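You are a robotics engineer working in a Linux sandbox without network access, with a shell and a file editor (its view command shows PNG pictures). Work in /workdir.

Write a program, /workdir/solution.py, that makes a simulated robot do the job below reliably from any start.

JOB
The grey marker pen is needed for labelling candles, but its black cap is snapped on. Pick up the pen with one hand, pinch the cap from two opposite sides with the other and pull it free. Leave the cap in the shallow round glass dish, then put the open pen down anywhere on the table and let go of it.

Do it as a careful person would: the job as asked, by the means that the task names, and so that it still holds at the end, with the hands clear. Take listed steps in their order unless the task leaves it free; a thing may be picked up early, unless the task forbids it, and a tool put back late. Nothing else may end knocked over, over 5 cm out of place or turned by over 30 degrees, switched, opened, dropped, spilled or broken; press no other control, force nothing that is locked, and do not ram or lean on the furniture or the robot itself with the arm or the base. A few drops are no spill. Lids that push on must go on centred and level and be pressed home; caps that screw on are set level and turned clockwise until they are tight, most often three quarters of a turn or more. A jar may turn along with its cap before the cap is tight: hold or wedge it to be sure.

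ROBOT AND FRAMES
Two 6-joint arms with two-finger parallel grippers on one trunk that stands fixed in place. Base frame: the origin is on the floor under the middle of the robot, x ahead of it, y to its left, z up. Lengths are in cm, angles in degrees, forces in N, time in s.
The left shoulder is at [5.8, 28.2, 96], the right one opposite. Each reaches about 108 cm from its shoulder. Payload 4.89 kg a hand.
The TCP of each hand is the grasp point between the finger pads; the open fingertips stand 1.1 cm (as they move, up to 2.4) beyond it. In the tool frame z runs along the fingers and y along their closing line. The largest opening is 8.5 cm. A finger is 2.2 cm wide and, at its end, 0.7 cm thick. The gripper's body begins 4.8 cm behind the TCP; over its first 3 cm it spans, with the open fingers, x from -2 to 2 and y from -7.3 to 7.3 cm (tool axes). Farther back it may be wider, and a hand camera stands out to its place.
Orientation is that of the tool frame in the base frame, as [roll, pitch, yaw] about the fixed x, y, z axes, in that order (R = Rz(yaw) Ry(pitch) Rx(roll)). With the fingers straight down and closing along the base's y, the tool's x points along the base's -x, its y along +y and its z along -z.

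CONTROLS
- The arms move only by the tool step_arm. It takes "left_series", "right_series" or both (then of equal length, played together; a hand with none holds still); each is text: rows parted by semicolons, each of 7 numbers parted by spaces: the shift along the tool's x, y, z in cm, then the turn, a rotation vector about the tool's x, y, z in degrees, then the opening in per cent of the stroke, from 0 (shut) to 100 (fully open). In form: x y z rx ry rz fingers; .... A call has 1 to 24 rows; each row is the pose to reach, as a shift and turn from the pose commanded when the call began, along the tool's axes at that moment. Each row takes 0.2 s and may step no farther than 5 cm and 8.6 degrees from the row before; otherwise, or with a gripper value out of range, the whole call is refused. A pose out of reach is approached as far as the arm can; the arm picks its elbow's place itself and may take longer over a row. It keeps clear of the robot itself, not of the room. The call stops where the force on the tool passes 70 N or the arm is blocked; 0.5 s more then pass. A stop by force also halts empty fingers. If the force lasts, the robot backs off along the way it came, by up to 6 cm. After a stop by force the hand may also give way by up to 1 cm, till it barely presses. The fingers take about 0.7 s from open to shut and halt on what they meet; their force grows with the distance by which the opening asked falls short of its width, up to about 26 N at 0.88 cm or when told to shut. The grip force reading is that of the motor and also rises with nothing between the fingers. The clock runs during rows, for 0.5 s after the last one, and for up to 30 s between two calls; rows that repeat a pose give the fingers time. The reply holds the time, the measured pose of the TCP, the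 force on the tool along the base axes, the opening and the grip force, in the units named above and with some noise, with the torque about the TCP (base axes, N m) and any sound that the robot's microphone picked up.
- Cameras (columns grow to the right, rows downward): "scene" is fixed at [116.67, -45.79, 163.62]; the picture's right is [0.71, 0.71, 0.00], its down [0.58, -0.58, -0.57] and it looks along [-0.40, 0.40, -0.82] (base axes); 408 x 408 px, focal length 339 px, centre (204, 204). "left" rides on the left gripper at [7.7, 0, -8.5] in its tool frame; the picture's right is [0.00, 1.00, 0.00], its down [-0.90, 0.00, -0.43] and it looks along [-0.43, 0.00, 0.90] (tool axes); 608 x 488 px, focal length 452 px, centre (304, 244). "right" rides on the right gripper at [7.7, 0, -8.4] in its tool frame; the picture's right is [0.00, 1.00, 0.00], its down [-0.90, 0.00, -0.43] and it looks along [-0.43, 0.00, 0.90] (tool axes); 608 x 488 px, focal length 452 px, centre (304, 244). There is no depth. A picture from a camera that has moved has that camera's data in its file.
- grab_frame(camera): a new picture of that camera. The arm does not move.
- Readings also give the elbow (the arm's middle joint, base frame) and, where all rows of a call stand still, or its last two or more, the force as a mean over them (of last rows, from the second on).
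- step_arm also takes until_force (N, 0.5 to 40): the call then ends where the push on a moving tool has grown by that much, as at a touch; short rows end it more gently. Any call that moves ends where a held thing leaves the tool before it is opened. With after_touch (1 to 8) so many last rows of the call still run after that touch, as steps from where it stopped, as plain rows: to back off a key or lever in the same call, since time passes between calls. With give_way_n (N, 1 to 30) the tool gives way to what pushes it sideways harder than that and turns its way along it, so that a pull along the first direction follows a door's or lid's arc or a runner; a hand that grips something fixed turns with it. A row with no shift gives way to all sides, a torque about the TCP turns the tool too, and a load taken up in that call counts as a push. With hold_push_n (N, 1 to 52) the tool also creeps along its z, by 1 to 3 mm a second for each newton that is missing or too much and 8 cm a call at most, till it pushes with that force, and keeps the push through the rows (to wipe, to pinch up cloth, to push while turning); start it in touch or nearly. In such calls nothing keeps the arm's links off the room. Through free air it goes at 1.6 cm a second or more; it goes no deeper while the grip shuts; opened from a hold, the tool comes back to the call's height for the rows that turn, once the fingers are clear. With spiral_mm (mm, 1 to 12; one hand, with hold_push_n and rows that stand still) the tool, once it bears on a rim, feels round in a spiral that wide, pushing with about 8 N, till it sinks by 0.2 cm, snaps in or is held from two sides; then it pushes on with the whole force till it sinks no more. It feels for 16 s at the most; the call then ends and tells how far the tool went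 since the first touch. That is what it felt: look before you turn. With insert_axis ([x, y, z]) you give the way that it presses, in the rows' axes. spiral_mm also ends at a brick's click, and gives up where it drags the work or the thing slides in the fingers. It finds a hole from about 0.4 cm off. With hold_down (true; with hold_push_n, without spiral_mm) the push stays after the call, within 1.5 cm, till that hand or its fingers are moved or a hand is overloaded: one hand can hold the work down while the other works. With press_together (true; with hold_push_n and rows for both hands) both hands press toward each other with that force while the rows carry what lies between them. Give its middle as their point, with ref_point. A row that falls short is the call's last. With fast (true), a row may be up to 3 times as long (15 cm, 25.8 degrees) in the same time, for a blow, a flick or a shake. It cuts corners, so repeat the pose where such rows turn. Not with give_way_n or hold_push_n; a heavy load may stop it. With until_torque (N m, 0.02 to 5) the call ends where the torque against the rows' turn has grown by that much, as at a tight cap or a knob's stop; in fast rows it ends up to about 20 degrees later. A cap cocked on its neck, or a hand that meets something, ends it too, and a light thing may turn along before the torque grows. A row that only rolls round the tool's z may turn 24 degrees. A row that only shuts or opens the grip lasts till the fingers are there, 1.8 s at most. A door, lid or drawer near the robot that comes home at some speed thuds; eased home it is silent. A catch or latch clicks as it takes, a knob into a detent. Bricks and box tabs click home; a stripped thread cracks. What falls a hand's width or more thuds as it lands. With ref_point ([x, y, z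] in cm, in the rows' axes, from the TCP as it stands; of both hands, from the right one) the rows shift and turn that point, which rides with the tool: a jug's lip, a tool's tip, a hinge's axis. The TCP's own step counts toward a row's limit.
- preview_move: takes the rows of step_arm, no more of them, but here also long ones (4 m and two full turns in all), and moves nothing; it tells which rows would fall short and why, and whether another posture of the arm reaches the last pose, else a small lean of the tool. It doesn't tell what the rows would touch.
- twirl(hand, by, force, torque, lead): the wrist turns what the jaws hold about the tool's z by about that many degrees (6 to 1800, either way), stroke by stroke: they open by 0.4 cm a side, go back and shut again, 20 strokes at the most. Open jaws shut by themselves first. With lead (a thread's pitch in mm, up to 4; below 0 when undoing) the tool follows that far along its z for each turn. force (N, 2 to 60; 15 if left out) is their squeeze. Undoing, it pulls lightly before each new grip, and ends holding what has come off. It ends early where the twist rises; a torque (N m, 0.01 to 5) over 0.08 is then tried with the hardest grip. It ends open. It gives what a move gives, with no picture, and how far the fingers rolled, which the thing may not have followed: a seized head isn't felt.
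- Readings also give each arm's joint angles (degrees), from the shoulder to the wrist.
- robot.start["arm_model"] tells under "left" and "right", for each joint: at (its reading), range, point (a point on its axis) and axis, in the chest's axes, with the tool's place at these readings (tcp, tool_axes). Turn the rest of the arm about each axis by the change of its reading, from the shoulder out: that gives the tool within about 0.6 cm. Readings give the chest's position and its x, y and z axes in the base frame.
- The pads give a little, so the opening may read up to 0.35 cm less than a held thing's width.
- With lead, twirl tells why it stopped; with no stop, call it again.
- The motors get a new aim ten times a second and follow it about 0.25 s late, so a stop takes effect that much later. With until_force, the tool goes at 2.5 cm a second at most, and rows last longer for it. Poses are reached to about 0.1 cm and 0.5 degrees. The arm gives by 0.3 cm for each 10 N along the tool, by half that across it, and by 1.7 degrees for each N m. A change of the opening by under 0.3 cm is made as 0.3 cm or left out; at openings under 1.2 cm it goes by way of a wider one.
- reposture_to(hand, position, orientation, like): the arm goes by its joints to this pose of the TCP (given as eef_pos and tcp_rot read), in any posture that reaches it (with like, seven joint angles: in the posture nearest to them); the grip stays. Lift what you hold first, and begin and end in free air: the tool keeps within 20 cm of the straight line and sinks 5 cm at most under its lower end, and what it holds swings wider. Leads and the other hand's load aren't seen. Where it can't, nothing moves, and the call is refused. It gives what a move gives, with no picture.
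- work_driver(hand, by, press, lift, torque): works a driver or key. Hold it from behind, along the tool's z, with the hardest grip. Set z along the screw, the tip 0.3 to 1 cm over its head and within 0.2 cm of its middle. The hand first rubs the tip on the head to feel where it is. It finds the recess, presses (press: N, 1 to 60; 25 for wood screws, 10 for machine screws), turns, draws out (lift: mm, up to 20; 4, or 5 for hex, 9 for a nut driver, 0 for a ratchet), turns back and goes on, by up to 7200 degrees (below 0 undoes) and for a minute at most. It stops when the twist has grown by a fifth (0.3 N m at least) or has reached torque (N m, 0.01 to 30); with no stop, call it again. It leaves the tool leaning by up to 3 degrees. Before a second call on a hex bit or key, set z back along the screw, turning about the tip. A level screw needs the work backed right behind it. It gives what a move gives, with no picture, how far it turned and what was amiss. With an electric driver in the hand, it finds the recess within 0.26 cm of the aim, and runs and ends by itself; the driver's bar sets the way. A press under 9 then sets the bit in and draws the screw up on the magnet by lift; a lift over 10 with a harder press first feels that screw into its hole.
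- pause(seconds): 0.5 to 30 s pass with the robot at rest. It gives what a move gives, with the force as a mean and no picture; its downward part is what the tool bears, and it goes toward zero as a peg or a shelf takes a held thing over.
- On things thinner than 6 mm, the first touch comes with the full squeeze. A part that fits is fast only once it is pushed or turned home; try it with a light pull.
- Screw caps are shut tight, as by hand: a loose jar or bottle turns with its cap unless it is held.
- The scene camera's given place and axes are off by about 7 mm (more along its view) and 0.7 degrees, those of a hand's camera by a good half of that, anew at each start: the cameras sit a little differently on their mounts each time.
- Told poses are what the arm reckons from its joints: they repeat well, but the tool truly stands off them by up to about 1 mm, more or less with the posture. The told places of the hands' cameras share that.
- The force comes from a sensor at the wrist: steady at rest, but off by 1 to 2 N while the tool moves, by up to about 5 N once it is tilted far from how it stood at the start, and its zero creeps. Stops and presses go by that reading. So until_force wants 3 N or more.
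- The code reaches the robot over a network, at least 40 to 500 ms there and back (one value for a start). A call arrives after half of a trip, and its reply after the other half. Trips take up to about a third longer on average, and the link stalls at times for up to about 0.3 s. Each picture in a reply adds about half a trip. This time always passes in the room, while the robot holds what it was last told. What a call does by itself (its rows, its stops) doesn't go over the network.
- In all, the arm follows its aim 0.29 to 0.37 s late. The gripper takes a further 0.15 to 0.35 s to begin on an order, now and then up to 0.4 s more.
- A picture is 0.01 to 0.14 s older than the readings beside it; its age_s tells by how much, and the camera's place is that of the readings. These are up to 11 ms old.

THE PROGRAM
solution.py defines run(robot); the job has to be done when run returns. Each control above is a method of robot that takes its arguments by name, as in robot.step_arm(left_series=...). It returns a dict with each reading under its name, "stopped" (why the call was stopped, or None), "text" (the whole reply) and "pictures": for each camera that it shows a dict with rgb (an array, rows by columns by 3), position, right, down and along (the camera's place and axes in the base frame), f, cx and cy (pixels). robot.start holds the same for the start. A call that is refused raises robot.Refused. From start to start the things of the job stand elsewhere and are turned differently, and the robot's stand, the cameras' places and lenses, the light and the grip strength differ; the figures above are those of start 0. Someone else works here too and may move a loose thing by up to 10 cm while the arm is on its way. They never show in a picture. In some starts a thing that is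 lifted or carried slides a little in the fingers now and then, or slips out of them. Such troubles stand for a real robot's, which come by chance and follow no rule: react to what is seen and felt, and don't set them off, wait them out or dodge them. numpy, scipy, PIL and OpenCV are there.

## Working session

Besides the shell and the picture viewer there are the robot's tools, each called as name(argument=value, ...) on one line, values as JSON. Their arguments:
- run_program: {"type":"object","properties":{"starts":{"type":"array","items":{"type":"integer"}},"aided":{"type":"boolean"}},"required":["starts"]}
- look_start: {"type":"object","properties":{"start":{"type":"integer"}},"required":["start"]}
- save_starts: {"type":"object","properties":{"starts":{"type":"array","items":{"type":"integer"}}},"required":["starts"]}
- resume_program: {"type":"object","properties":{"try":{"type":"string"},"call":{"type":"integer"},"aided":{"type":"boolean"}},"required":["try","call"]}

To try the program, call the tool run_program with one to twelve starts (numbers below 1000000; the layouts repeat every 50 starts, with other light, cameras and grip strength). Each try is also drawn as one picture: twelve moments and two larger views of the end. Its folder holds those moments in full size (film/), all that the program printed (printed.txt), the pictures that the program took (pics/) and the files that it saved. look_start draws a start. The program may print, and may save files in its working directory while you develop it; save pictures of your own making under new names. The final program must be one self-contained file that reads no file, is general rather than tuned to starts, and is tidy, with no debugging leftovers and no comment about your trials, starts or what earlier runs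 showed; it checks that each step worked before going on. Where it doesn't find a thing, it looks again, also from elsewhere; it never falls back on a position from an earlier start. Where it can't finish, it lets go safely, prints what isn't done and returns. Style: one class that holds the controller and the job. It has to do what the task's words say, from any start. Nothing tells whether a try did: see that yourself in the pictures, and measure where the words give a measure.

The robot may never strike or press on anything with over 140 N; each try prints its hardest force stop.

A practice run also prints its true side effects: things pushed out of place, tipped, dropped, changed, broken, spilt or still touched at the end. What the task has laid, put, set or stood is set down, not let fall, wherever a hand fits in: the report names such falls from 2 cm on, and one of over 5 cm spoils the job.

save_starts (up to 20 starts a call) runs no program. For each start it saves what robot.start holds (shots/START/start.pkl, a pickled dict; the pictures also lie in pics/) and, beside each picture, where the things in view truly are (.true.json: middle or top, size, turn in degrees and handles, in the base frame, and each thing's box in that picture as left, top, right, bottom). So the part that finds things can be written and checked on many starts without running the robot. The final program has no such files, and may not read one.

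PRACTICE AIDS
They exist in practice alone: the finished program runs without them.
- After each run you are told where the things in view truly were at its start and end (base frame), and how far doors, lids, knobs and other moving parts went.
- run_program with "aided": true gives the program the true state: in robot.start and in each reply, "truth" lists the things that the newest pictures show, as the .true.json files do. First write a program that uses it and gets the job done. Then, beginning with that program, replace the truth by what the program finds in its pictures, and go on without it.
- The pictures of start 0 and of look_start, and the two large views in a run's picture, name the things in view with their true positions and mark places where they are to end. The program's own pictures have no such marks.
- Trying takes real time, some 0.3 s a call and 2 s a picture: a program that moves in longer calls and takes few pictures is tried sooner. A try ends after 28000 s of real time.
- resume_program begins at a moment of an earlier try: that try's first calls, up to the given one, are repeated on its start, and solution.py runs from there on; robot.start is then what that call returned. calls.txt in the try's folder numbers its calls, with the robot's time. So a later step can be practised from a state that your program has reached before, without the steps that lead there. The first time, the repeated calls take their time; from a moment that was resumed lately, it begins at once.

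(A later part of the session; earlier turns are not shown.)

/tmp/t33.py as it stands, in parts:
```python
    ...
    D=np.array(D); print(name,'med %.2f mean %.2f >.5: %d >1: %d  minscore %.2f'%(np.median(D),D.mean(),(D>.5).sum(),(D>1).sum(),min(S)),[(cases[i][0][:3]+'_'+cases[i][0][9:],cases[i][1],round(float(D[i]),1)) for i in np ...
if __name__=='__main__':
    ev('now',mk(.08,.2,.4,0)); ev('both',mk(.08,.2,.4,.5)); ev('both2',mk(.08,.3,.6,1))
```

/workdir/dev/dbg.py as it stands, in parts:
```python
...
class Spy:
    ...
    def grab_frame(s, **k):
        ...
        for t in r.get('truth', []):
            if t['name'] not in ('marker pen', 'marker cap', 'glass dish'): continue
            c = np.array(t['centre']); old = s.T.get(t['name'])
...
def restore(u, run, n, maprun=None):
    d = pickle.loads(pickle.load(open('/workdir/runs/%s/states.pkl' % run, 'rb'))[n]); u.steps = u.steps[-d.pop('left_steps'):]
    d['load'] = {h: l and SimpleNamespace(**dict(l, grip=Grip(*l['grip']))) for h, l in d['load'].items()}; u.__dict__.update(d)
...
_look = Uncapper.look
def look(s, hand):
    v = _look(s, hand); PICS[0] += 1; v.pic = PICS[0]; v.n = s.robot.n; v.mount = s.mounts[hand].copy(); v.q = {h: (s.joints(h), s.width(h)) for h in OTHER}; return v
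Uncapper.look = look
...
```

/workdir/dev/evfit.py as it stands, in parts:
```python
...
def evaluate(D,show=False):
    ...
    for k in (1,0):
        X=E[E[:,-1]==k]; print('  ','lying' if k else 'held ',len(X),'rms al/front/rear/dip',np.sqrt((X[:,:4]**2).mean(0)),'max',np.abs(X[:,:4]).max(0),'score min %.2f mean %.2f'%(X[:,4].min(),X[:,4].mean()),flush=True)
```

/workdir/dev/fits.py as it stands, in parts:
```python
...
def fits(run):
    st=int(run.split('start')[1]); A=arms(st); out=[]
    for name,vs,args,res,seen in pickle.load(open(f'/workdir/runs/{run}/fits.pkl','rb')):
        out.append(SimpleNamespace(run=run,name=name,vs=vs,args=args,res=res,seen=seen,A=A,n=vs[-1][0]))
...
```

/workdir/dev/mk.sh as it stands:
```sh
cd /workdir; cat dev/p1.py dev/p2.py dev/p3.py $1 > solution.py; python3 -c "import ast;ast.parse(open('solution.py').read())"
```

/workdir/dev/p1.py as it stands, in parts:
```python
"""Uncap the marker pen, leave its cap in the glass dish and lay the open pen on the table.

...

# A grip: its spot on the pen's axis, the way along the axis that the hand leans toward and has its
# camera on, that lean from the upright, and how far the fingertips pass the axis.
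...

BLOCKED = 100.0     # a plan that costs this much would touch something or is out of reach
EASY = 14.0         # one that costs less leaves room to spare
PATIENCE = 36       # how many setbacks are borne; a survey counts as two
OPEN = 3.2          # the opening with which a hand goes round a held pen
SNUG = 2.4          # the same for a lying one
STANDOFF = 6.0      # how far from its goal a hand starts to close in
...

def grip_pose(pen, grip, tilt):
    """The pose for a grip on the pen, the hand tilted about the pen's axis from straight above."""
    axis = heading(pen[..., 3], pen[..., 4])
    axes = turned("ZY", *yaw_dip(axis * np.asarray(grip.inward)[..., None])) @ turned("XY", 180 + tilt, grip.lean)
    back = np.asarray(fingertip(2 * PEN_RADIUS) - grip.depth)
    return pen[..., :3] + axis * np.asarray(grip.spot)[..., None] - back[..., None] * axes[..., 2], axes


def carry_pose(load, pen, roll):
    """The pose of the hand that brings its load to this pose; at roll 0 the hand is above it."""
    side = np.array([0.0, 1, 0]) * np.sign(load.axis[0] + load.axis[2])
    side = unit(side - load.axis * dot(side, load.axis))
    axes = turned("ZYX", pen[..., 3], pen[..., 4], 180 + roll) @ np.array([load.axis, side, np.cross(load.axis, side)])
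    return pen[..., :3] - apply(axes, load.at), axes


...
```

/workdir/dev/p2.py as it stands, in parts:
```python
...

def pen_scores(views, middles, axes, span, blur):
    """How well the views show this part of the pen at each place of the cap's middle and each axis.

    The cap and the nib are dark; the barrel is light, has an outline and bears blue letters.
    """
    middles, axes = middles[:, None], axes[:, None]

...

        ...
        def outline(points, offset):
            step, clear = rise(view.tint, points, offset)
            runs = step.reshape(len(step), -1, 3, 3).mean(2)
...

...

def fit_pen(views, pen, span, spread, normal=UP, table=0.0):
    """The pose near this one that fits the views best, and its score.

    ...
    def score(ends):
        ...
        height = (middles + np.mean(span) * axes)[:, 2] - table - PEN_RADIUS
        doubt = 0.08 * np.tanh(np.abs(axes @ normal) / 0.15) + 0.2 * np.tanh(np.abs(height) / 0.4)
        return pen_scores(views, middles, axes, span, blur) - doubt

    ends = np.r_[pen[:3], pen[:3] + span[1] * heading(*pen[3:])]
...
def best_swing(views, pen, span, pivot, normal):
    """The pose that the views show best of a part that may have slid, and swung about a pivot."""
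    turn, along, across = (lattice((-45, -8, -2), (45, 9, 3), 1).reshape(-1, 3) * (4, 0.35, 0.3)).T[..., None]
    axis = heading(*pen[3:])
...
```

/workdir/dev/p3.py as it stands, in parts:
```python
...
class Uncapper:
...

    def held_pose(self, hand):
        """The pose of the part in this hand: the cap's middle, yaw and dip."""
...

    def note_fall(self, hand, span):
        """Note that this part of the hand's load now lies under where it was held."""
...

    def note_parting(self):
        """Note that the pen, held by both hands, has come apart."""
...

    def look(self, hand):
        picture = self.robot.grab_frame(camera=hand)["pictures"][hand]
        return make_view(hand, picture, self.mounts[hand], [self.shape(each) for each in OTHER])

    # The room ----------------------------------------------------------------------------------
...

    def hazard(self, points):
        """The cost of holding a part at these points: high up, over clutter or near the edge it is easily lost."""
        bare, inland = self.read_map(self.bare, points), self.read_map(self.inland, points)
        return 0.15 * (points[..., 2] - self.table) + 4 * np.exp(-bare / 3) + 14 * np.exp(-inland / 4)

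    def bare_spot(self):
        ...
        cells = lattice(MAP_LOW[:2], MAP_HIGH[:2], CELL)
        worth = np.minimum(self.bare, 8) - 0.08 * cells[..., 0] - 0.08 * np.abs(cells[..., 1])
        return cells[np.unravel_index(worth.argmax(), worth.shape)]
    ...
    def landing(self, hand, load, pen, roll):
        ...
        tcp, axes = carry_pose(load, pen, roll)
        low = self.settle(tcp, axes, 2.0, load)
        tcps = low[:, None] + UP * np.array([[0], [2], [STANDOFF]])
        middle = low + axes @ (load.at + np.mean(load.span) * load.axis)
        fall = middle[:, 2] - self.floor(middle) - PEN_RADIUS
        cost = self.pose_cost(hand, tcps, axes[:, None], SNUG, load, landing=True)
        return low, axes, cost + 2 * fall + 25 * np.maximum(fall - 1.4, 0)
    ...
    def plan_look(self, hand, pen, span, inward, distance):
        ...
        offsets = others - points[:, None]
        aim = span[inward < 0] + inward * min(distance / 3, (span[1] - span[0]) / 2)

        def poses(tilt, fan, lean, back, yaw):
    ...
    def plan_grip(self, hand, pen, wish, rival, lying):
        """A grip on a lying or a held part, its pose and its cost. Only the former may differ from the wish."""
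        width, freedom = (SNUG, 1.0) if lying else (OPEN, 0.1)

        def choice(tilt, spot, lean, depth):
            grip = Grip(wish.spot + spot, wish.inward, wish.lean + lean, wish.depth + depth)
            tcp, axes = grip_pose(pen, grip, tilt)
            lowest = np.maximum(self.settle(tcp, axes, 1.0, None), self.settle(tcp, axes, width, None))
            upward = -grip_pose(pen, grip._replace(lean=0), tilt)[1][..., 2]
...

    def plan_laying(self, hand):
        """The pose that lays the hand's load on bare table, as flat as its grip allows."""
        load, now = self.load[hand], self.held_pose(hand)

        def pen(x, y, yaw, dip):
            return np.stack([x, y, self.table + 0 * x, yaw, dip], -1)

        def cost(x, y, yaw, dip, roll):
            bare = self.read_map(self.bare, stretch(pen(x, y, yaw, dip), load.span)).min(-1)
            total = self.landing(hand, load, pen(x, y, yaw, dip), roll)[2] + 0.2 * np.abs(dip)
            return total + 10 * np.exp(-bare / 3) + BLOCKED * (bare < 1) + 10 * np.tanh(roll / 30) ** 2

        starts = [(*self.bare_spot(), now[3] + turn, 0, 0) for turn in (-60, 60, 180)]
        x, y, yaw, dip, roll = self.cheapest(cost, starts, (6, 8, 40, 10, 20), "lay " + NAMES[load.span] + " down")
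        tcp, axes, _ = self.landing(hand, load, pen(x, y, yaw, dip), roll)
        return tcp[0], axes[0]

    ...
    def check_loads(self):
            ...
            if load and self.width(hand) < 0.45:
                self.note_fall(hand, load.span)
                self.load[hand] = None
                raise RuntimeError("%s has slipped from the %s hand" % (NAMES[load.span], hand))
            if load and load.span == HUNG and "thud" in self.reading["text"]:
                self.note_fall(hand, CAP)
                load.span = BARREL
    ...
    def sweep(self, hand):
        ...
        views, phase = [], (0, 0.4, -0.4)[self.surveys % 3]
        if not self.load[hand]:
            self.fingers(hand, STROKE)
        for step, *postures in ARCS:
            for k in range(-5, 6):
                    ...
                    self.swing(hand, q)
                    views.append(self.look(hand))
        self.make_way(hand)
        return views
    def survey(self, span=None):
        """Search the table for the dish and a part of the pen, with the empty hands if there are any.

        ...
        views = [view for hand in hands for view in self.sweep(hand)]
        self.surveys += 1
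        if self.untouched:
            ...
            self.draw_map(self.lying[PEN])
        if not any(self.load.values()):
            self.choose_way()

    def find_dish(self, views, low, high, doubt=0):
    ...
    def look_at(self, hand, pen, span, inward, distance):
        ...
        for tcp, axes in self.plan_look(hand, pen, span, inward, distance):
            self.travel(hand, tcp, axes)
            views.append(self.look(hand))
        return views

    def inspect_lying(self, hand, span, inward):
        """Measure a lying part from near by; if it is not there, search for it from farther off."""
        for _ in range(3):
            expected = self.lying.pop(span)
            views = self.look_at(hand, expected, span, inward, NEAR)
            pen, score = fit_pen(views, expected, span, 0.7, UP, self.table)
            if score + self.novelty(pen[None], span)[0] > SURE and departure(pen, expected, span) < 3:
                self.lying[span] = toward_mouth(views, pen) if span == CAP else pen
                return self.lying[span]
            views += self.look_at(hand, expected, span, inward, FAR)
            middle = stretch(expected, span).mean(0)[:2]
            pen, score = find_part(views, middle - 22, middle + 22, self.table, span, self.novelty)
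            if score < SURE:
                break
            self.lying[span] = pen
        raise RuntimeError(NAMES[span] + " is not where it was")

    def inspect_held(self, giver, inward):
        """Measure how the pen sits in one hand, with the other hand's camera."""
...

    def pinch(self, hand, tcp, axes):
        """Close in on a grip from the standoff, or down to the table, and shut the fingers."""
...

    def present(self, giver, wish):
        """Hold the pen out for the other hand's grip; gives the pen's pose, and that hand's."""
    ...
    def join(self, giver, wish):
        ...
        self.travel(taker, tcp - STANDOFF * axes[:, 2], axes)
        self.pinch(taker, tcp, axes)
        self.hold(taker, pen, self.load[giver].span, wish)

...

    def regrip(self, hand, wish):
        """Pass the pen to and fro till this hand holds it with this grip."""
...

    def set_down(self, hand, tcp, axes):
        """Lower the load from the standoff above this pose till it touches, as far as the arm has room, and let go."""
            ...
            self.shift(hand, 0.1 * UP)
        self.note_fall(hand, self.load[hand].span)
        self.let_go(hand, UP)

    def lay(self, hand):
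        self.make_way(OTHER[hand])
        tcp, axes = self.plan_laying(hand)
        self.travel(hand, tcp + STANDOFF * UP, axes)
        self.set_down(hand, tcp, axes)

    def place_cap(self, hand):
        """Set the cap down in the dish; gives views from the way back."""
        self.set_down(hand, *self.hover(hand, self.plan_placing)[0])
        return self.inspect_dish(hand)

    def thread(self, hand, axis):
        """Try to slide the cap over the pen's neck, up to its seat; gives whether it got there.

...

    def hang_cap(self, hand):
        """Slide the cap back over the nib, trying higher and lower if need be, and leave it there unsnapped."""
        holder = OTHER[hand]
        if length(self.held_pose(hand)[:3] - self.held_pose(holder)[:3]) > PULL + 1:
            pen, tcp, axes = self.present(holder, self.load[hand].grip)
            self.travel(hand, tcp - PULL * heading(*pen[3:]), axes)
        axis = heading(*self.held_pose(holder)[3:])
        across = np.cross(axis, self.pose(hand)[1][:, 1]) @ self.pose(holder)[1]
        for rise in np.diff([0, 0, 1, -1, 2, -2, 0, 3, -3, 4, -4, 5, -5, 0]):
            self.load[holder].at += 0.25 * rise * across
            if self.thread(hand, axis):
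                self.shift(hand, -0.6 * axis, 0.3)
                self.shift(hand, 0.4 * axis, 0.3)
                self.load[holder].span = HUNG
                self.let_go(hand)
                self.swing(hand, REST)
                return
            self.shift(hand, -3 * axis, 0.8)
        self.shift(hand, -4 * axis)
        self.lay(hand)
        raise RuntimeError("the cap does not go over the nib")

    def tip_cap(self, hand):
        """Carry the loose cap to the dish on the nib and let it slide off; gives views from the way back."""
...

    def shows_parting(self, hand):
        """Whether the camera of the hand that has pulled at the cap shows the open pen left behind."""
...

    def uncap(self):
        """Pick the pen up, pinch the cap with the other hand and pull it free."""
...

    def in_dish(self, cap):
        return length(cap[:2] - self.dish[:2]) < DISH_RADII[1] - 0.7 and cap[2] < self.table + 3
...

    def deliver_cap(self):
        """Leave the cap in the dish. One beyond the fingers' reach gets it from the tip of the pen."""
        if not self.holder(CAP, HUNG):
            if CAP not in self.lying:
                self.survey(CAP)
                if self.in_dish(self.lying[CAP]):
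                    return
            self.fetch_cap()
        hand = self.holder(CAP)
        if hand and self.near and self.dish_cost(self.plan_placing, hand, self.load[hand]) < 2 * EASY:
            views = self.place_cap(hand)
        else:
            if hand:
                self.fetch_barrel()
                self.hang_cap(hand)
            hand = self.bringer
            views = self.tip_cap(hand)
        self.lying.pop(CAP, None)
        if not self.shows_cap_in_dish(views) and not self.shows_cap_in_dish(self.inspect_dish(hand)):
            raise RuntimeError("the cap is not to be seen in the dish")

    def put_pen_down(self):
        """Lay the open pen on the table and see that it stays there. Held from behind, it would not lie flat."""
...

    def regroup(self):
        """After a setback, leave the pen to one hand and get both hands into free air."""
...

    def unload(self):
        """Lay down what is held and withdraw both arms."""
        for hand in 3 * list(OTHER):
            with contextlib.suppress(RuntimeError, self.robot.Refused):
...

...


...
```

View /tmp/a.png

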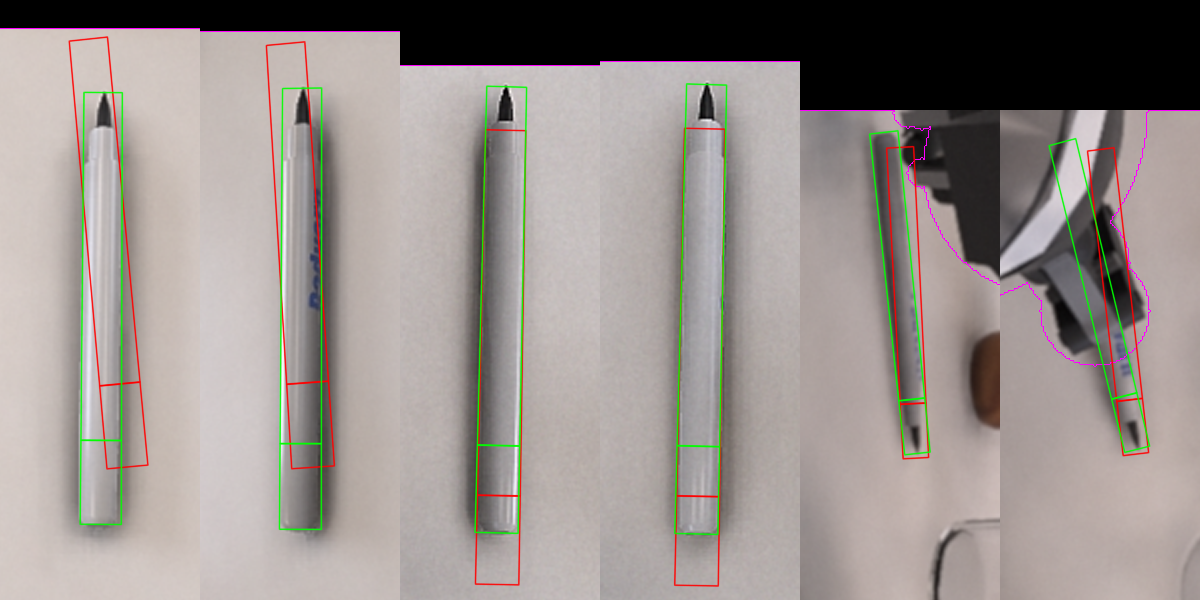

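```bash
cd /workdir; cat > /tmp/t36.py <<'E'
src=open('/tmp/t33.py').read().replace("__name__=='__main__'","0"); exec(src)
cases=[c for c in cases if (c[0],c[1]) not in (('026_start1',186),('047_start4',237))]
P=[]
for d in sorted(glob.glob('runs/03[4-9]*')+glob.glob('runs/04*')):
    run=d[5:]
    if not os.path.exists(d+'/fits.pkl') or not os.path.exists(d+'/states.pkl'): continue
    last=None
    for F in fits(run):
        if F.name!='fit_pen' or tuple(F.args[1])!=PEN or len(F.vs)!=2 or F.n==last: continue
        last=F.n; p,c=F.seen.get('marker pen'),F.seen.get('marker cap')
        if not p or not c or p[0]<F.n-3 or c[0]<F.n-3 or length(F.args[0][:3]-c[1])>2: continue
        V=cviews(F)
        for v in V: v.rgb=None
        P.append((run,F.n,V,F.args,p[1],c[1],state(run)['table']))
        if len(P)>=70: break
print(len(P))
def evp(name,fit):
    D=[];S=[]
    for run,n,V,a,p,c,tb in P:
        held=abs(a[3][2])<.999; r,s=fit(V,a[0],PEN,a[2],a[3],0 if held else tb); ax=heading(*r[3:]); e=r[:3]+5.8*ax-p; f=r[:3]-c
        D.append((length(e-ax*(e@ax)),length(f-ax*(f@ax)),abs(f@ax))); S.append(s)
    D=np.array(D); print('   PEN',name,'mean',D.mean(0),'max',D.max(0),'score min %.2f mean %.2f'%(min(S),np.mean(S)),flush=True)
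p2=open('dev/p2.py').read(); body=p2[p2.index('def pen_scores'):p2.index('def fit_pen')]
fit=mk(.08,.3,.6,1); evp('now',mk(.08,.2,.4,0))
for name,cond in (('fine','blur<.1'),('mid','blur<.2')):
    exec(body.replace("step, clear = rise(view.tint, points, offset)","step, clear = rise(view.tint, points, offset); step = 1.5*step - 0.5*rise(view.tint, points, 3*offset)[0] if %s else step"%cond)); ev(name,fit); evp(name,fit)
E
time python3 /tmp/t36.py
```

```text
96
   PEN now mean [0.16 0.14 0.12] max [0.59 0.33 0.31] score min 0.64 mean 0.83
fine med 0.20 mean 0.22 >.5: 2 >1: 0  minscore 0.59 [('047_4', 539, 0.7), ('041_4', 271, 0.5), ('047_3', 199, 0.5), ('047_3', 581, 0.5), ('047_3', 223, 0.4), ('035_25', 152, 0.3)]
   PEN fine mean [0.15 0.15 0.14] max [0.33 0.34 0.35] score min 0.64 mean 0.83
mid med 0.20 mean 0.20 >.5: 0 >1: 0  minscore 0.56 [('047_9', 581, 0.4), ('047_3', 199, 0.3), ('047_9', 637, 0.3), ('047_9', 756, 0.3), ('035_23', 157, 0.3), ('034_135', 153, 0.3)]
   PEN mid mean [0.15 0.14 0.14] max [0.41 0.33 0.34] score min 0.61 mean 0.84
real	1m37.945s
user	1m36.319s
sys	0m1.153s
```

```bash
cd /workdir; cat /tmp/sub.py; cat > /tmp/e8.py <<'E'
exec(open('/tmp/sub.py').read())
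P1,P2,P3='dev/p1.py','dev/p2.py','dev/p3.py'
def between(path,a,b,new):
    s=open(path).read(); i=s.index(a); j=s.index(b,i); open(path,'w').write(s[:i]+new+s[j:])
# ---- constants
between(P1,'# A grip: its spot','BLOCKED = 100.0','''# A grip: its spot on the pen's axis, the way along the axis that the fingers slant toward and the camera
# is on, that slant from the upright, how far the fingertips pass the axis, and whether they close along it.
Grip = namedtuple("Grip", "spot inward lean depth endwise", defaults=[False])
TIP_GRIP = Grip(-0.45, 1, 0, 0.9)
MIDDLE_GRIP = Grip(6.6, 1, 0, 0.7)
REAR_GRIP = Grip(10.6, -1, 0, 0.9)
CAP_GRIP = Grip(-0.25, 1, 50, 0.2)      # slanted, so that the hand reaches far forward with the cap
END_GRIP = Grip(10.4, -1, 95, 0)        # from behind, so that the pen lengthens the fingers
# Grips that serve only to move a part away from an awkward place.
CAP_SHIFTS = [Grip(0, inward, 20, 0.7, endwise) for inward in (1, -1) for endwise in (False, True)]
PEN_SHIFTS = [Grip(spot, inward, 20, 0.6) for inward in (1, -1) for spot in (3, 6.6, 10.6)]

''')
sub(P1,'PATIENCE = 36       # how many setbacks are borne; a survey counts as two','PATIENCE = 70       # how many setbacks are borne; a survey counts as five')
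sub(P1,'''    axes = turned("ZY", *yaw_dip(axis * np.asarray(grip.inward)[..., None])) @ turned("XY", 180 + tilt, grip.lean)
''','''    yaw, dip = yaw_dip(axis * grip.inward)
    axes = turned("ZY", yaw + 90 * grip.endwise, dip) @ turned("XY", 180 + tilt, grip.lean)
''')
sub(P1,'''    side = np.array([0.0, 1, 0]) * np.sign(load.axis[0] + load.axis[2])
    side = unit(side - load.axis * dot(side, load.axis))
''','''    side = unit(np.cross([0, 0, 1] if load.grip.endwise else [-1, 0, 1], load.axis))
''')
sub(P1,'''def grip_pose(pen, grip, tilt):''','''def girth(grip):
    """The width of what lies between the fingers."""
    return CAP[1] - CAP[0] if grip.endwise else 2 * PEN_RADIUS


def grip_pose(pen, grip, tilt):''')
sub(P1,'back = np.asarray(fingertip(2 * PEN_RADIUS) - grip.depth)','back = np.asarray(fingertip(girth(grip)) - grip.depth)')
sub(P1,'''SNUG = 2.4          # the same for a lying one''','''PLAY = 1.3          # how much wider than a lying part it opens''')
# ---- vision
sub(P2,'def pen_scores(views, middles, axes, span, blur):','def pen_scores(views, middles, axes, span, blur, sharp=False):')
sub(P2,'''    The cap and the nib are dark; the barrel is light, has an outline and bears blue letters.
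''','''    The cap and the nib are dark; the barrel is light, has an outline and bears blue letters.
    With `sharp`, the soft border of a shadow does not count as an outline.
''')
sub(P2,'''            step, clear = rise(view.tint, points, offset)
''','''            step, clear = rise(view.tint, points, offset)
            if sharp:
                step = 1.5 * step - 0.5 * rise(view.tint, points, 3 * offset)[0]
''')
sub(P2,'''        doubt = 0.08 * np.tanh(np.abs(axes @ normal) / 0.15) + 0.2 * np.tanh(np.abs(height) / 0.4)
        return pen_scores(views, middles, axes, span, blur) - doubt
''','''        aloft = np.abs(height) + np.ptp(span) * np.abs(axes[:, 2])
        doubt = 0.08 * np.tanh(np.abs(axes @ normal) / 0.15) + 0.25 * np.tanh(aloft / 0.5)
        return pen_scores(views, middles, axes, span, blur, sharp=blur < 0.2) - doubt
''')
sub(P2,'lattice((-45, -8, -2), (45, 9, 3), 1)','lattice((-25, -8, -2), (26, 9, 3), 1)')
# ---- controller
between(P3,'    def note_fall(','    def note_parting(','''    def note_lying(self, hand, *spans):
        """Note that these parts of the hand's load now lie under where it was held."""
        x, y, _, yaw, _ = self.held_pose(hand)
        for span in spans:
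            self.lying[span] = np.r_[x, y, self.table + PEN_RADIUS, yaw, 0]

''')
sub(P3,'''    def look(self, hand):
        picture = self.robot.grab_frame(camera=hand)["pictures"][hand]
        return make_view(hand, picture, self.mounts[hand], [self.shape(each) for each in OTHER])
''','''    def look(self, hand, load=None):
        """A view from this hand, in which the arms, and the load if it is given, are masked."""
        picture = self.robot.grab_frame(camera=hand)["pictures"][hand]
        return make_view(hand, picture, self.mounts[hand], [self.shape(hand, load), self.shape(OTHER[hand])])
''')
sub(P3,'''    def held_pose(self, hand):''','''    def resting(self, hand):
        return robot_shape(self.arms[hand], REST, STROKE, None)

    def held_pose(self, hand):''')
sub(P3,'''        bare, inland = self.read_map(self.bare, points), self.read_map(self.inland, points)
        return 0.15 * (points[..., 2] - self.table) + 4 * np.exp(-bare / 3) + 14 * np.exp(-inland / 4)
''','''        inland = self.read_map(self.inland, points)
        return 0.15 * (points[..., 2] - self.table) + 4 * np.exp(-self.room(points) / 3) + 14 * np.exp(-inland / 4)
''')
sub(P3,'''    def hazard(self, points):''','''    def room(self, points):
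        """How far the table is bare around these points; a lying part of the pen bounds that too."""
        parts = [stretch(pen, span)[::7, :2] for span, pen in self.lying.items()]
        gaps = [np.maximum(length(points[..., None, :2] - part).min(-1) - 3, 0) for part in parts]
        return np.min([self.read_map(self.bare, points)] + gaps, 0)

    def hazard(self, points):''')
sub(P3,'np.minimum(self.bare, 8) - 0.08','np.minimum(self.room(cells), 8) - 0.08')
sub(P3,'''        low = self.settle(tcp, axes, 2.0, load)
''','''        low = self.settle(tcp, axes, girth(load.grip) + 0.9, load)
''')
sub(P3,'axes[:, None], SNUG, load, landing=True)','axes[:, None], girth(load.grip) + PLAY, load, landing=True)')
sub(P3,'''        aim = span[inward < 0] + inward * min(distance / 3, (span[1] - span[0]) / 2)
''','''        aim = span[inward < 0] + inward * (1 if self.load[hand] else min(distance / 3, (span[1] - span[0]) / 2))
''')
sub(P3,'''        width, freedom = (SNUG, 1.0) if lying else (OPEN, 0.1)
''','''        width, freedom = (girth(wish) + PLAY, 1.0) if lying else (OPEN, 0.1)
''')
sub(P3,'''            grip = Grip(wish.spot + spot, wish.inward, wish.lean + lean, wish.depth + depth)
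''','''            grip = wish._replace(spot=wish.spot + spot, lean=wish.lean + lean, depth=wish.depth + depth)
''')
sub(P3,'self.settle(tcp, axes, 1.0, None), self.settle','self.settle(tcp, axes, girth(wish), None), self.settle')
between(P3,'    def plan_laying(','        starts = [(*self.bare_spot(), now[3]','''    def plan_laying(self, hand):
        """The pose that lays the hand's load on bare table, as flat as may be and handy for picking it up again."""
        load, now = self.load[hand], self.held_pose(hand)
        picker, grip = next(iter(self.grips(load.span)))

        def pen(x, y, yaw, dip):
            return np.stack([x, y, self.table + PEN_RADIUS + 0 * x, yaw, dip], -1)

        def cost(x, y, yaw, dip, roll):
            flat = pen(x, y, yaw, 0 * dip)
            room = self.room(stretch(flat, load.span)).min(-1)
            again = self.approach_cost(picker, *grip_pose(flat, grip, 0), OPEN, self.resting(OTHER[picker]))
            total = self.landing(hand, load, pen(x, y, yaw, dip), roll)[2] + 0.2 * np.abs(dip) + 4 * np.log1p(again)
            return total + 10 * np.exp(-room / 3) + BLOCKED * (room < 1) + 10 * np.tanh(roll / 30) ** 2

''')
sub(P3,'''                self.note_fall(hand, load.span)
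                self.load[hand] = None''','''                self.note_lying(hand, *((CAP, BARREL) if load.span == HUNG else (load.span,)))
                self.load[hand] = None''')
sub(P3,'self.note_fall(hand, CAP)','self.note_lying(hand, CAP)')
sub(P3,'self.note_fall(hand, self.load[hand].span)','self.note_lying(hand, self.load[hand].span)')
sub(P3,'''        self.load[hand] = None
        self.fingers(hand, self.width(hand) + 0.7)
        self.fingers(hand, 2.6)
''','''        self.load[hand] = None
        for opening in self.width(hand) + np.array([0.7, 1.6]):
            self.fingers(hand, opening)
''')
sub(P3,'''        if not self.load[hand]:
            self.fingers(hand, STROKE)
        for step''','''        self.fingers(hand, STROKE)
        for step''')
sub(P3,'''                    views.append(self.look(hand))
        self.make_way(hand)''','''                    views.append(self.look(hand))
        self.swing(hand, REST)''')
between(P3,'        """Search the table for the dish and a part','        self.surveys += 1','''        """Empty the hands and search the table for the dish and a part of the pen.

        Till something has been touched, it also calibrates the cameras and maps the table.
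        """
        self.unload()
        views = [view for hand in OTHER for view in self.sweep(hand)]
''')
sub(P3,'''        if not any(self.load.values()):
            self.choose_way()
''','''        self.choose_way()
''')
sub(P3,'''            self.travel(hand, tcp, axes)
            views.append(self.look(hand))''','''            self.travel(hand, tcp, axes)
            views.append(self.look(hand, self.load[hand]))''')
between(P3,'    def inspect_lying(','    def inspect_held(','''    def inspect_lying(self, hand, span, inward):
        """Measure a lying part from near by. If it is not there, search from farther off and say so."""
        expected = self.lying[span]
        views = self.look_at(hand, expected, span, inward, NEAR)
        pen, score = fit_pen(views, expected, span, 0.7, UP, self.table)
        if score + self.novelty(pen[None], span)[0] > SURE and departure(pen, expected, span) < 3:
            self.lying[span] = toward_mouth(views, pen) if span == CAP else pen
            return self.lying[span]
        views += self.look_at(hand, expected, span, inward, FAR)
        middle = stretch(expected, span).mean(0)[:2]
        self.lying[span], score = find_part(views, middle - 22, middle + 22, self.table, span, self.novelty)
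        if score < SURE:
            del self.lying[span]
        raise RuntimeError(NAMES[span] + " does not lie where it was thought to")

''')
between(P3,'    def pinch(','    def present(','''    def pinch(self, hand, tcp, axes, grip):
        """Close in on a grip from the standoff, or down to the table, and shut the fingers."""
        opening, self.untouched = self.opening[hand], False
        self.straight(hand, tcp - 2.2 * axes[:, 2], axes)
        if self.straight(hand, tcp, axes, 0.3, until_force=5):
            self.shift(hand, 0.08 * UP)
        if length(self.pose(hand)[0] - tcp) < 0.85:
            self.fingers(hand, 0)
            if -0.35 < self.width(hand) - girth(grip) < 0.6:
                return
        self.fingers(hand, opening)
        self.straight(hand, tcp - STANDOFF * axes[:, 2], axes)
        raise RuntimeError("the %s hand has missed its grip" % hand)

    def pick(self, hand, span, wish):
        pen, other = self.inspect_lying(hand, span, wish.inward), OTHER[hand]
        self.misses[hand, wish] += 1
        grip, tcp, axes, _ = self.plan_grip(hand, pen, wish, self.shape(other, self.load[other]), True)
        self.fingers(hand, girth(grip) + PLAY)
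        self.travel(hand, tcp - STANDOFF * axes[:, 2], axes)
        if length(best_shift(self.look(hand), pen, span, heading(pen[3] + 90, 0), (3.5, 3.5), 0.08)) > 0.9:
            raise RuntimeError(NAMES[span] + " has been moved")
        self.pinch(hand, tcp, axes, grip)
        self.hold(hand, self.lying.pop(span), span, grip)
        self.misses.clear()
        self.shift(hand, 5 * UP, 1.0)

    def choose_grip(self, span):
        """The best hand, grip and pose for a lying part; what has failed before comes last."""
        shifts = {(hand, grip): 15 for hand in OTHER for grip in (CAP_SHIFTS if span == CAP else PEN_SHIFTS)}
        least, best = np.inf, None
        for (hand, wish), drawback in (self.grips(span) | shifts).items():
            drawback += 6 * self.misses[hand, wish] + 8 * bool(self.load[hand])
            with contextlib.suppress(RuntimeError):
                if drawback < least:
                    _, tcp, axes, cost = self.plan_grip(hand, self.lying[span], wish, self.resting(OTHER[hand]), True)
                    if cost + drawback < least:
                        least, best = cost + drawback, (hand, wish, (tcp, axes))
        return best

    def fetch(self, span):
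        """Pick a part up. If no grip that the job can go on with will do, another first shifts it."""
        if span not in self.lying:
            self.survey(span)
        choice = self.choose_grip(span)
        if not choice:
            self.misses[span] += 1
            if self.misses[span] % 2 and not all(self.load.values()):
                self.inspect_lying(next(hand for hand in OTHER if not self.load[hand]), span, 1)
            del self.lying[span]
            raise RuntimeError(NAMES[span] + " is out of reach")
        hand, wish, goal = choice
        if self.load[hand]:
            self.lay(hand)
        self.make_way(OTHER[hand], goal)
        self.pick(hand, span, wish)
        if (hand, wish) not in self.grips(span):
            self.lay(hand)
            raise RuntimeError(NAMES[span] + " had to be shifted first")

''')
sub(P3,'''        self.pinch(taker, tcp, axes)
''','''        self.pinch(taker, tcp, axes, wish)
''')
between(P3,'    def regrip(','    def set_down(','')
between(P3,'    def lay(','    def thread(','''    def lay(self, hand):
        """Lay the load on bare table; gives the hand that did it. Held from behind, a pen would not lie flat."""
        if self.holds(hand, END_GRIP) and self.misses[END_GRIP] < 3:
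            self.misses[END_GRIP] += 1
            self.pass_on(hand, MIDDLE_GRIP)
            hand = OTHER[hand]
        self.make_way(OTHER[hand])
        tcp, axes = self.plan_laying(hand)
        self.travel(hand, tcp + STANDOFF * UP, axes)
        self.set_down(hand, tcp, axes)
        return hand

''')
between(P3,'    def hang_cap(','    def shows_parting(','''    def hang_cap(self, hand):
        """Slide the cap back over the nib, trying higher and lower if need be, and leave it there unsnapped."""
        holder, pen = OTHER[hand], self.held_pose(OTHER[hand])
        if departure(self.held_pose(hand), np.r_[pen[:3] - PULL * heading(*pen[3:]), pen[3:]], CAP) > 1:
            pen, tcp, axes = self.present(holder, self.load[hand].grip)
            self.travel(hand, tcp - PULL * heading(*pen[3:]), axes)
        axis = heading(*pen[3:])
        across = np.cross(axis, self.pose(hand)[1][:, 1]) @ self.pose(holder)[1]
        for rise in np.diff([0, 0, 1, -1, 2, -2, 3, -3, 4, -4, 0]):
            self.load[holder].at += 0.25 * rise * across
            if self.thread(hand, axis):
                self.shift(hand, -0.6 * axis, 0.3)
                self.shift(hand, 0.4 * axis, 0.3)
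                self.load[holder].span = HUNG
                self.let_go(hand)
                self.swing(hand, REST)
                return
            self.shift(hand, -3 * axis, 0.8)
        self.shift(hand, -4 * axis)
        self.lay(hand)
        raise RuntimeError("the cap does not go over the nib")

''')
between(P3,'    def uncap(self):','    def in_dish(','''    def grips(self, span):
        """The hands and grips with which the job can go on from a lying part, each with its drawback."""
        bringer, helper = self.bringer, OTHER[self.bringer]
        turned_grip = MIDDLE_GRIP._replace(inward=-1)
        if span == PEN:
            puller = bringer if self.near else helper
            rear, middle = (0, 8) if self.untouched else (4, 0)
            return {(OTHER[puller], REAR_GRIP): rear, (OTHER[puller], turned_grip): middle, (puller, TIP_GRIP): 11}
        if span != CAP:
            return {(helper, MIDDLE_GRIP): 0, (helper, turned_grip): 0}
        if self.near:
            return {(bringer, CAP_GRIP): 0, (bringer, CAP_GRIP._replace(spot=-CAP_GRIP.spot, inward=-1)): 0}
        return {(helper, TIP_GRIP): 0, (helper, CAP_GRIP): 3}

    def uncap(self):
        """Pick the pen up, pinch the cap with the other hand and pull it free."""
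        if self.holder(CAP, BARREL) or BARREL in self.lying:
            return
        if not self.holder(PEN):
            if PEN not in self.lying:
                self.survey(PEN)
            self.fetch(PEN)
        bringer, helper = self.bringer, OTHER[self.bringer]
        if self.load[bringer]:
            self.pass_on(bringer, REAR_GRIP if self.near else TIP_GRIP)
        self.join(helper, CAP_GRIP if self.near else END_GRIP)
        puller = bringer if self.near else helper
        self.shift(puller, -PULL * heading(*self.held_pose(puller)[3:]), 0.4)
        if self.holder(PEN) and not self.shows_parting(puller):
            self.let_go(OTHER[puller])
            raise RuntimeError("the cap has not come off")
        self.note_parting()

    def place_cap(self):
        """Set the cap down in the dish; gives views from the way back."""
        if not self.holder(CAP):
            self.fetch(CAP)
        hand = self.holder(CAP)
        self.set_down(hand, *self.hover(hand, self.plan_placing)[0])
        return self.inspect_dish(hand)

    def tip_cap(self):
        """Carry the cap to the dish on the nib and let it slide off; gives views from the way back."""
        hand, helper = self.bringer, OTHER[self.bringer]
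        if not self.holds(hand, END_GRIP):
            if not self.holds(helper, MIDDLE_GRIP) or self.load[hand]:
                self.unload()
                self.fetch(HUNG if HUNG in self.lying else BARREL)
            self.pass_on(helper, END_GRIP)
        if not self.holder(HUNG, CAP):
            self.fetch(CAP)
        if not self.load[hand]:
            raise RuntimeError("the open pen had to be laid aside")
        if self.holder(CAP):
            self.hang_cap(helper)
        for tcp, axes in self.hover(hand, self.plan_tipping):
            self.straight(hand, tcp, axes, 0.8)
        self.load[hand].span = BARREL
        back, views = heading(*self.held_pose(hand)[3:]), []
        for way in (4 * back, 3 * back + 2 * UP):
            self.shift(hand, way)
            views.append(self.look(hand))
        return views

''')
between(P3,'    def deliver_cap(self):','    def regroup(','''    def deliver_cap(self):
        """Leave the cap in the dish. One beyond the fingers' reach gets it from the tip of the pen."""
        if not self.holder(CAP, HUNG) and not {CAP, HUNG} & set(self.lying):
            self.survey(CAP)
            if self.in_dish(self.lying[CAP]):
                return
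        views = self.place_cap() if self.near and HUNG not in self.lying else self.tip_cap()
        self.lying.pop(CAP, None)
        if not self.shows_cap_in_dish(views) and not self.shows_cap_in_dish(self.inspect_dish(self.bringer)):
            raise RuntimeError("the cap is not to be seen in the dish")

    def put_pen_down(self):
        """Lay the open pen on the table and see that it stays there."""
        if not self.holder(BARREL):
            self.fetch(BARREL)
        hand = self.lay(self.holder(BARREL))
        inward = np.sign(dot(heading(*self.lying[BARREL][3:]), self.pose(hand)[1][:, 0]))
        if self.inspect_lying(hand, BARREL, int(inward))[2] > self.table + 1.5:
            raise RuntimeError("the open pen does not lie on the table")
        self.swing(hand, REST)

''')
between(P3,'    def unload(self):','def run(robot)','''    def unload(self):
        """Lay down what is held, the cap first, and withdraw both arms."""
        while any(self.load.values()):
            self.lay(self.holder(CAP) or self.holder(PEN, HUNG, BARREL))
        for hand in OTHER:
            self.swing(hand, REST)

    def start_afresh(self):
        self.unload()
        if self.distances is not None:
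            self.choose_way()

    def attempt(self, step):
        """Run a step; gives None if it worked, else what went amiss."""
        try:
            self.regroup()
            step()
        except (RuntimeError, self.robot.Refused) as setback:
            print("Setback: %s." % setback)
            return str(setback)
        return None

    def work(self):
        """Take the steps in turn. After a setback, go on from how things then are; if it recurs, with empty hands."""
        setbacks, streak = [None], 0
        while self.steps and len(setbacks) + 5 * self.surveys < PATIENCE:
            setback = self.attempt(self.steps[0][1])
            if setback is None:
                self.steps.pop(0)
                continue
            streak = streak + 1 if setback == setbacks[-1] else 1
            setbacks.append(setback)
            if streak % 3 == 0:
                self.attempt(self.start_afresh)
        if self.steps:
            for _ in range(5):
                self.attempt(self.unload)
            print("Not done: " + "; ".join(lack for lack, _ in self.steps) + ".")


''')
E
python3 /tmp/e8.py; grep -n "SNUG\|FRONT_GRIP\|note_fall\|regrip\|fetch_barrel\|fetch_cap" dev/p[123].py; sed -i 's/def look(s, hand):/def look(s, hand, load=None):/; s/v = _look(s, hand);/v = _look(s, hand, load);/' dev/dbg.py; sed -i 's/Uncapper.look=lambda s,h:None/Uncapper.look=lambda s,h,l=None:None/' dev/sim.py; time python3 /tmp/t9.py 044_start2 047_start34 2>&1 | cut -c1-130
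```

```text
def sub(f,a,b):
    s=open(f).read(); assert s.count(a)==1,(s.count(a),a); open(f,'w').write(s.replace(a,b))
P1,P2,P3='/workdir/dev/p1.py','/workdir/dev/p2.py','/workdir/dev/p3.py'
044_start2 [106.1   -3.2   77.25]
   set the cap in the dish [101.12  -3.99 -52.9   29.85  41.92] cost 145.45 1.1s
   set the cap in the dish [102.35  -2.56  89.54  47.84 -46.34] cost 116.09 1.1s
   tip the cap into the dish [107.88  -3.55  -3.66 -18.85   3.79  32.59  44.05  -0.01] cost 12.76 1.7s
   tip the cap into the dish [106.62  -3.3    0.28 -35.18   3.06  29.87  44.1   -0.  ] cost 18.22 1.7s
False left
   take hold [-19.15   0.16  -1.74  -0.01] cost 2.98 0.3s
   look closely [-48.1   23.51  25.5   10.94  -8.09] cost 5.65 0.6s
   take hold [-19.03   0.16  -1.26  -0.01] cost 2.56 0.3s
   pass the pen [ 80.48  14.77  79.38  33.98  -8.59 -60.93  18.7 ] cost 10.04 2.2s
   look closely [-7.39 25.96 36.63 11.13  8.17] cost 5.45 0.6s
   take hold [19.49 -0.    0.1   0.  ] cost 1.47 0.3s
   pass the pen [  87.18   19.07   86.65 -215.67  -16.99  -38.03    0.16] cost 10.76 2.1s
   look closely [-7.13 26.09 35.15 11.08 -0.65] cost 4.69 0.6s
   take hold [-0.17  0.   -0.19 -0.  ] cost 0.96 0.3s
   tip the cap into the dish [107.98  -3.49  -4.02   1.65   4.14  34.16  44.05  -0.  ] cost 15.11 1.5s
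   pass the pen [  84.54   -3.54   86.41 -208.78  -16.92   11.85   -4.37] cost 14.20 2.0s
   look closely [-30.73  24.84  -7.34  10.66  -3.44] cost 9.18 0.6s
   take hold [-5.21 -0.    0.07  0.  ] cost 0.87 0.3s
   lay the open pen down [77.25  2.97 90.   -0.   -0.  ] cost 3.69 1.5s
   look closely [-13.44  25.56  31.43  11.2   -0.08] cost 3.04 0.5s
047_start34 [115.   -24.8   77.25]
   set the cap in the dish [ 94.14 -29.46 -36.03  -7.71  -8.42] cost 1847.65 1.0s
   set the cap in the dish [113.4  -23.28  32.18   2.44 -20.23] cost 12.67 1.0s
True right
   take hold [-42.57   0.13  -5.59  -0.03] cost 4.42 0.2s
   look closely [-54.31  20.49  20.84  11.37 -10.37] cost 7.59 0.5s
   take hold [-42.54   0.13  -5.28  -0.03] cost 3.91 0.2s
   pass the pen [ 93.04  16.06  78.65  42.    -2.01 -28.13  -0.29] cost 7.73 1.9s
   look closely [14.55 22.21 36.6  11.75  0.79] cost 5.80 0.6s
   take hold [ 4.44 -0.    0.04 -0.  ] cost 1.10 0.2s
   set the cap in the dish [113.4  -23.29  31.79   2.41 -19.95] cost 12.05 1.3s
   look closely [ 2.13 18.48 34.83 12.15  5.11] cost 5.23 0.5s
   lay the open pen down [ 90.74  27.67 267.65  -0.    -0.  ] cost 3.29 1.5s
   look closely [-30.61  24.51  33.45  10.97  -3.46] cost 3.45 0.5s
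real	1m54.521s
user	1m43.179s
sys	0m11.445s
```

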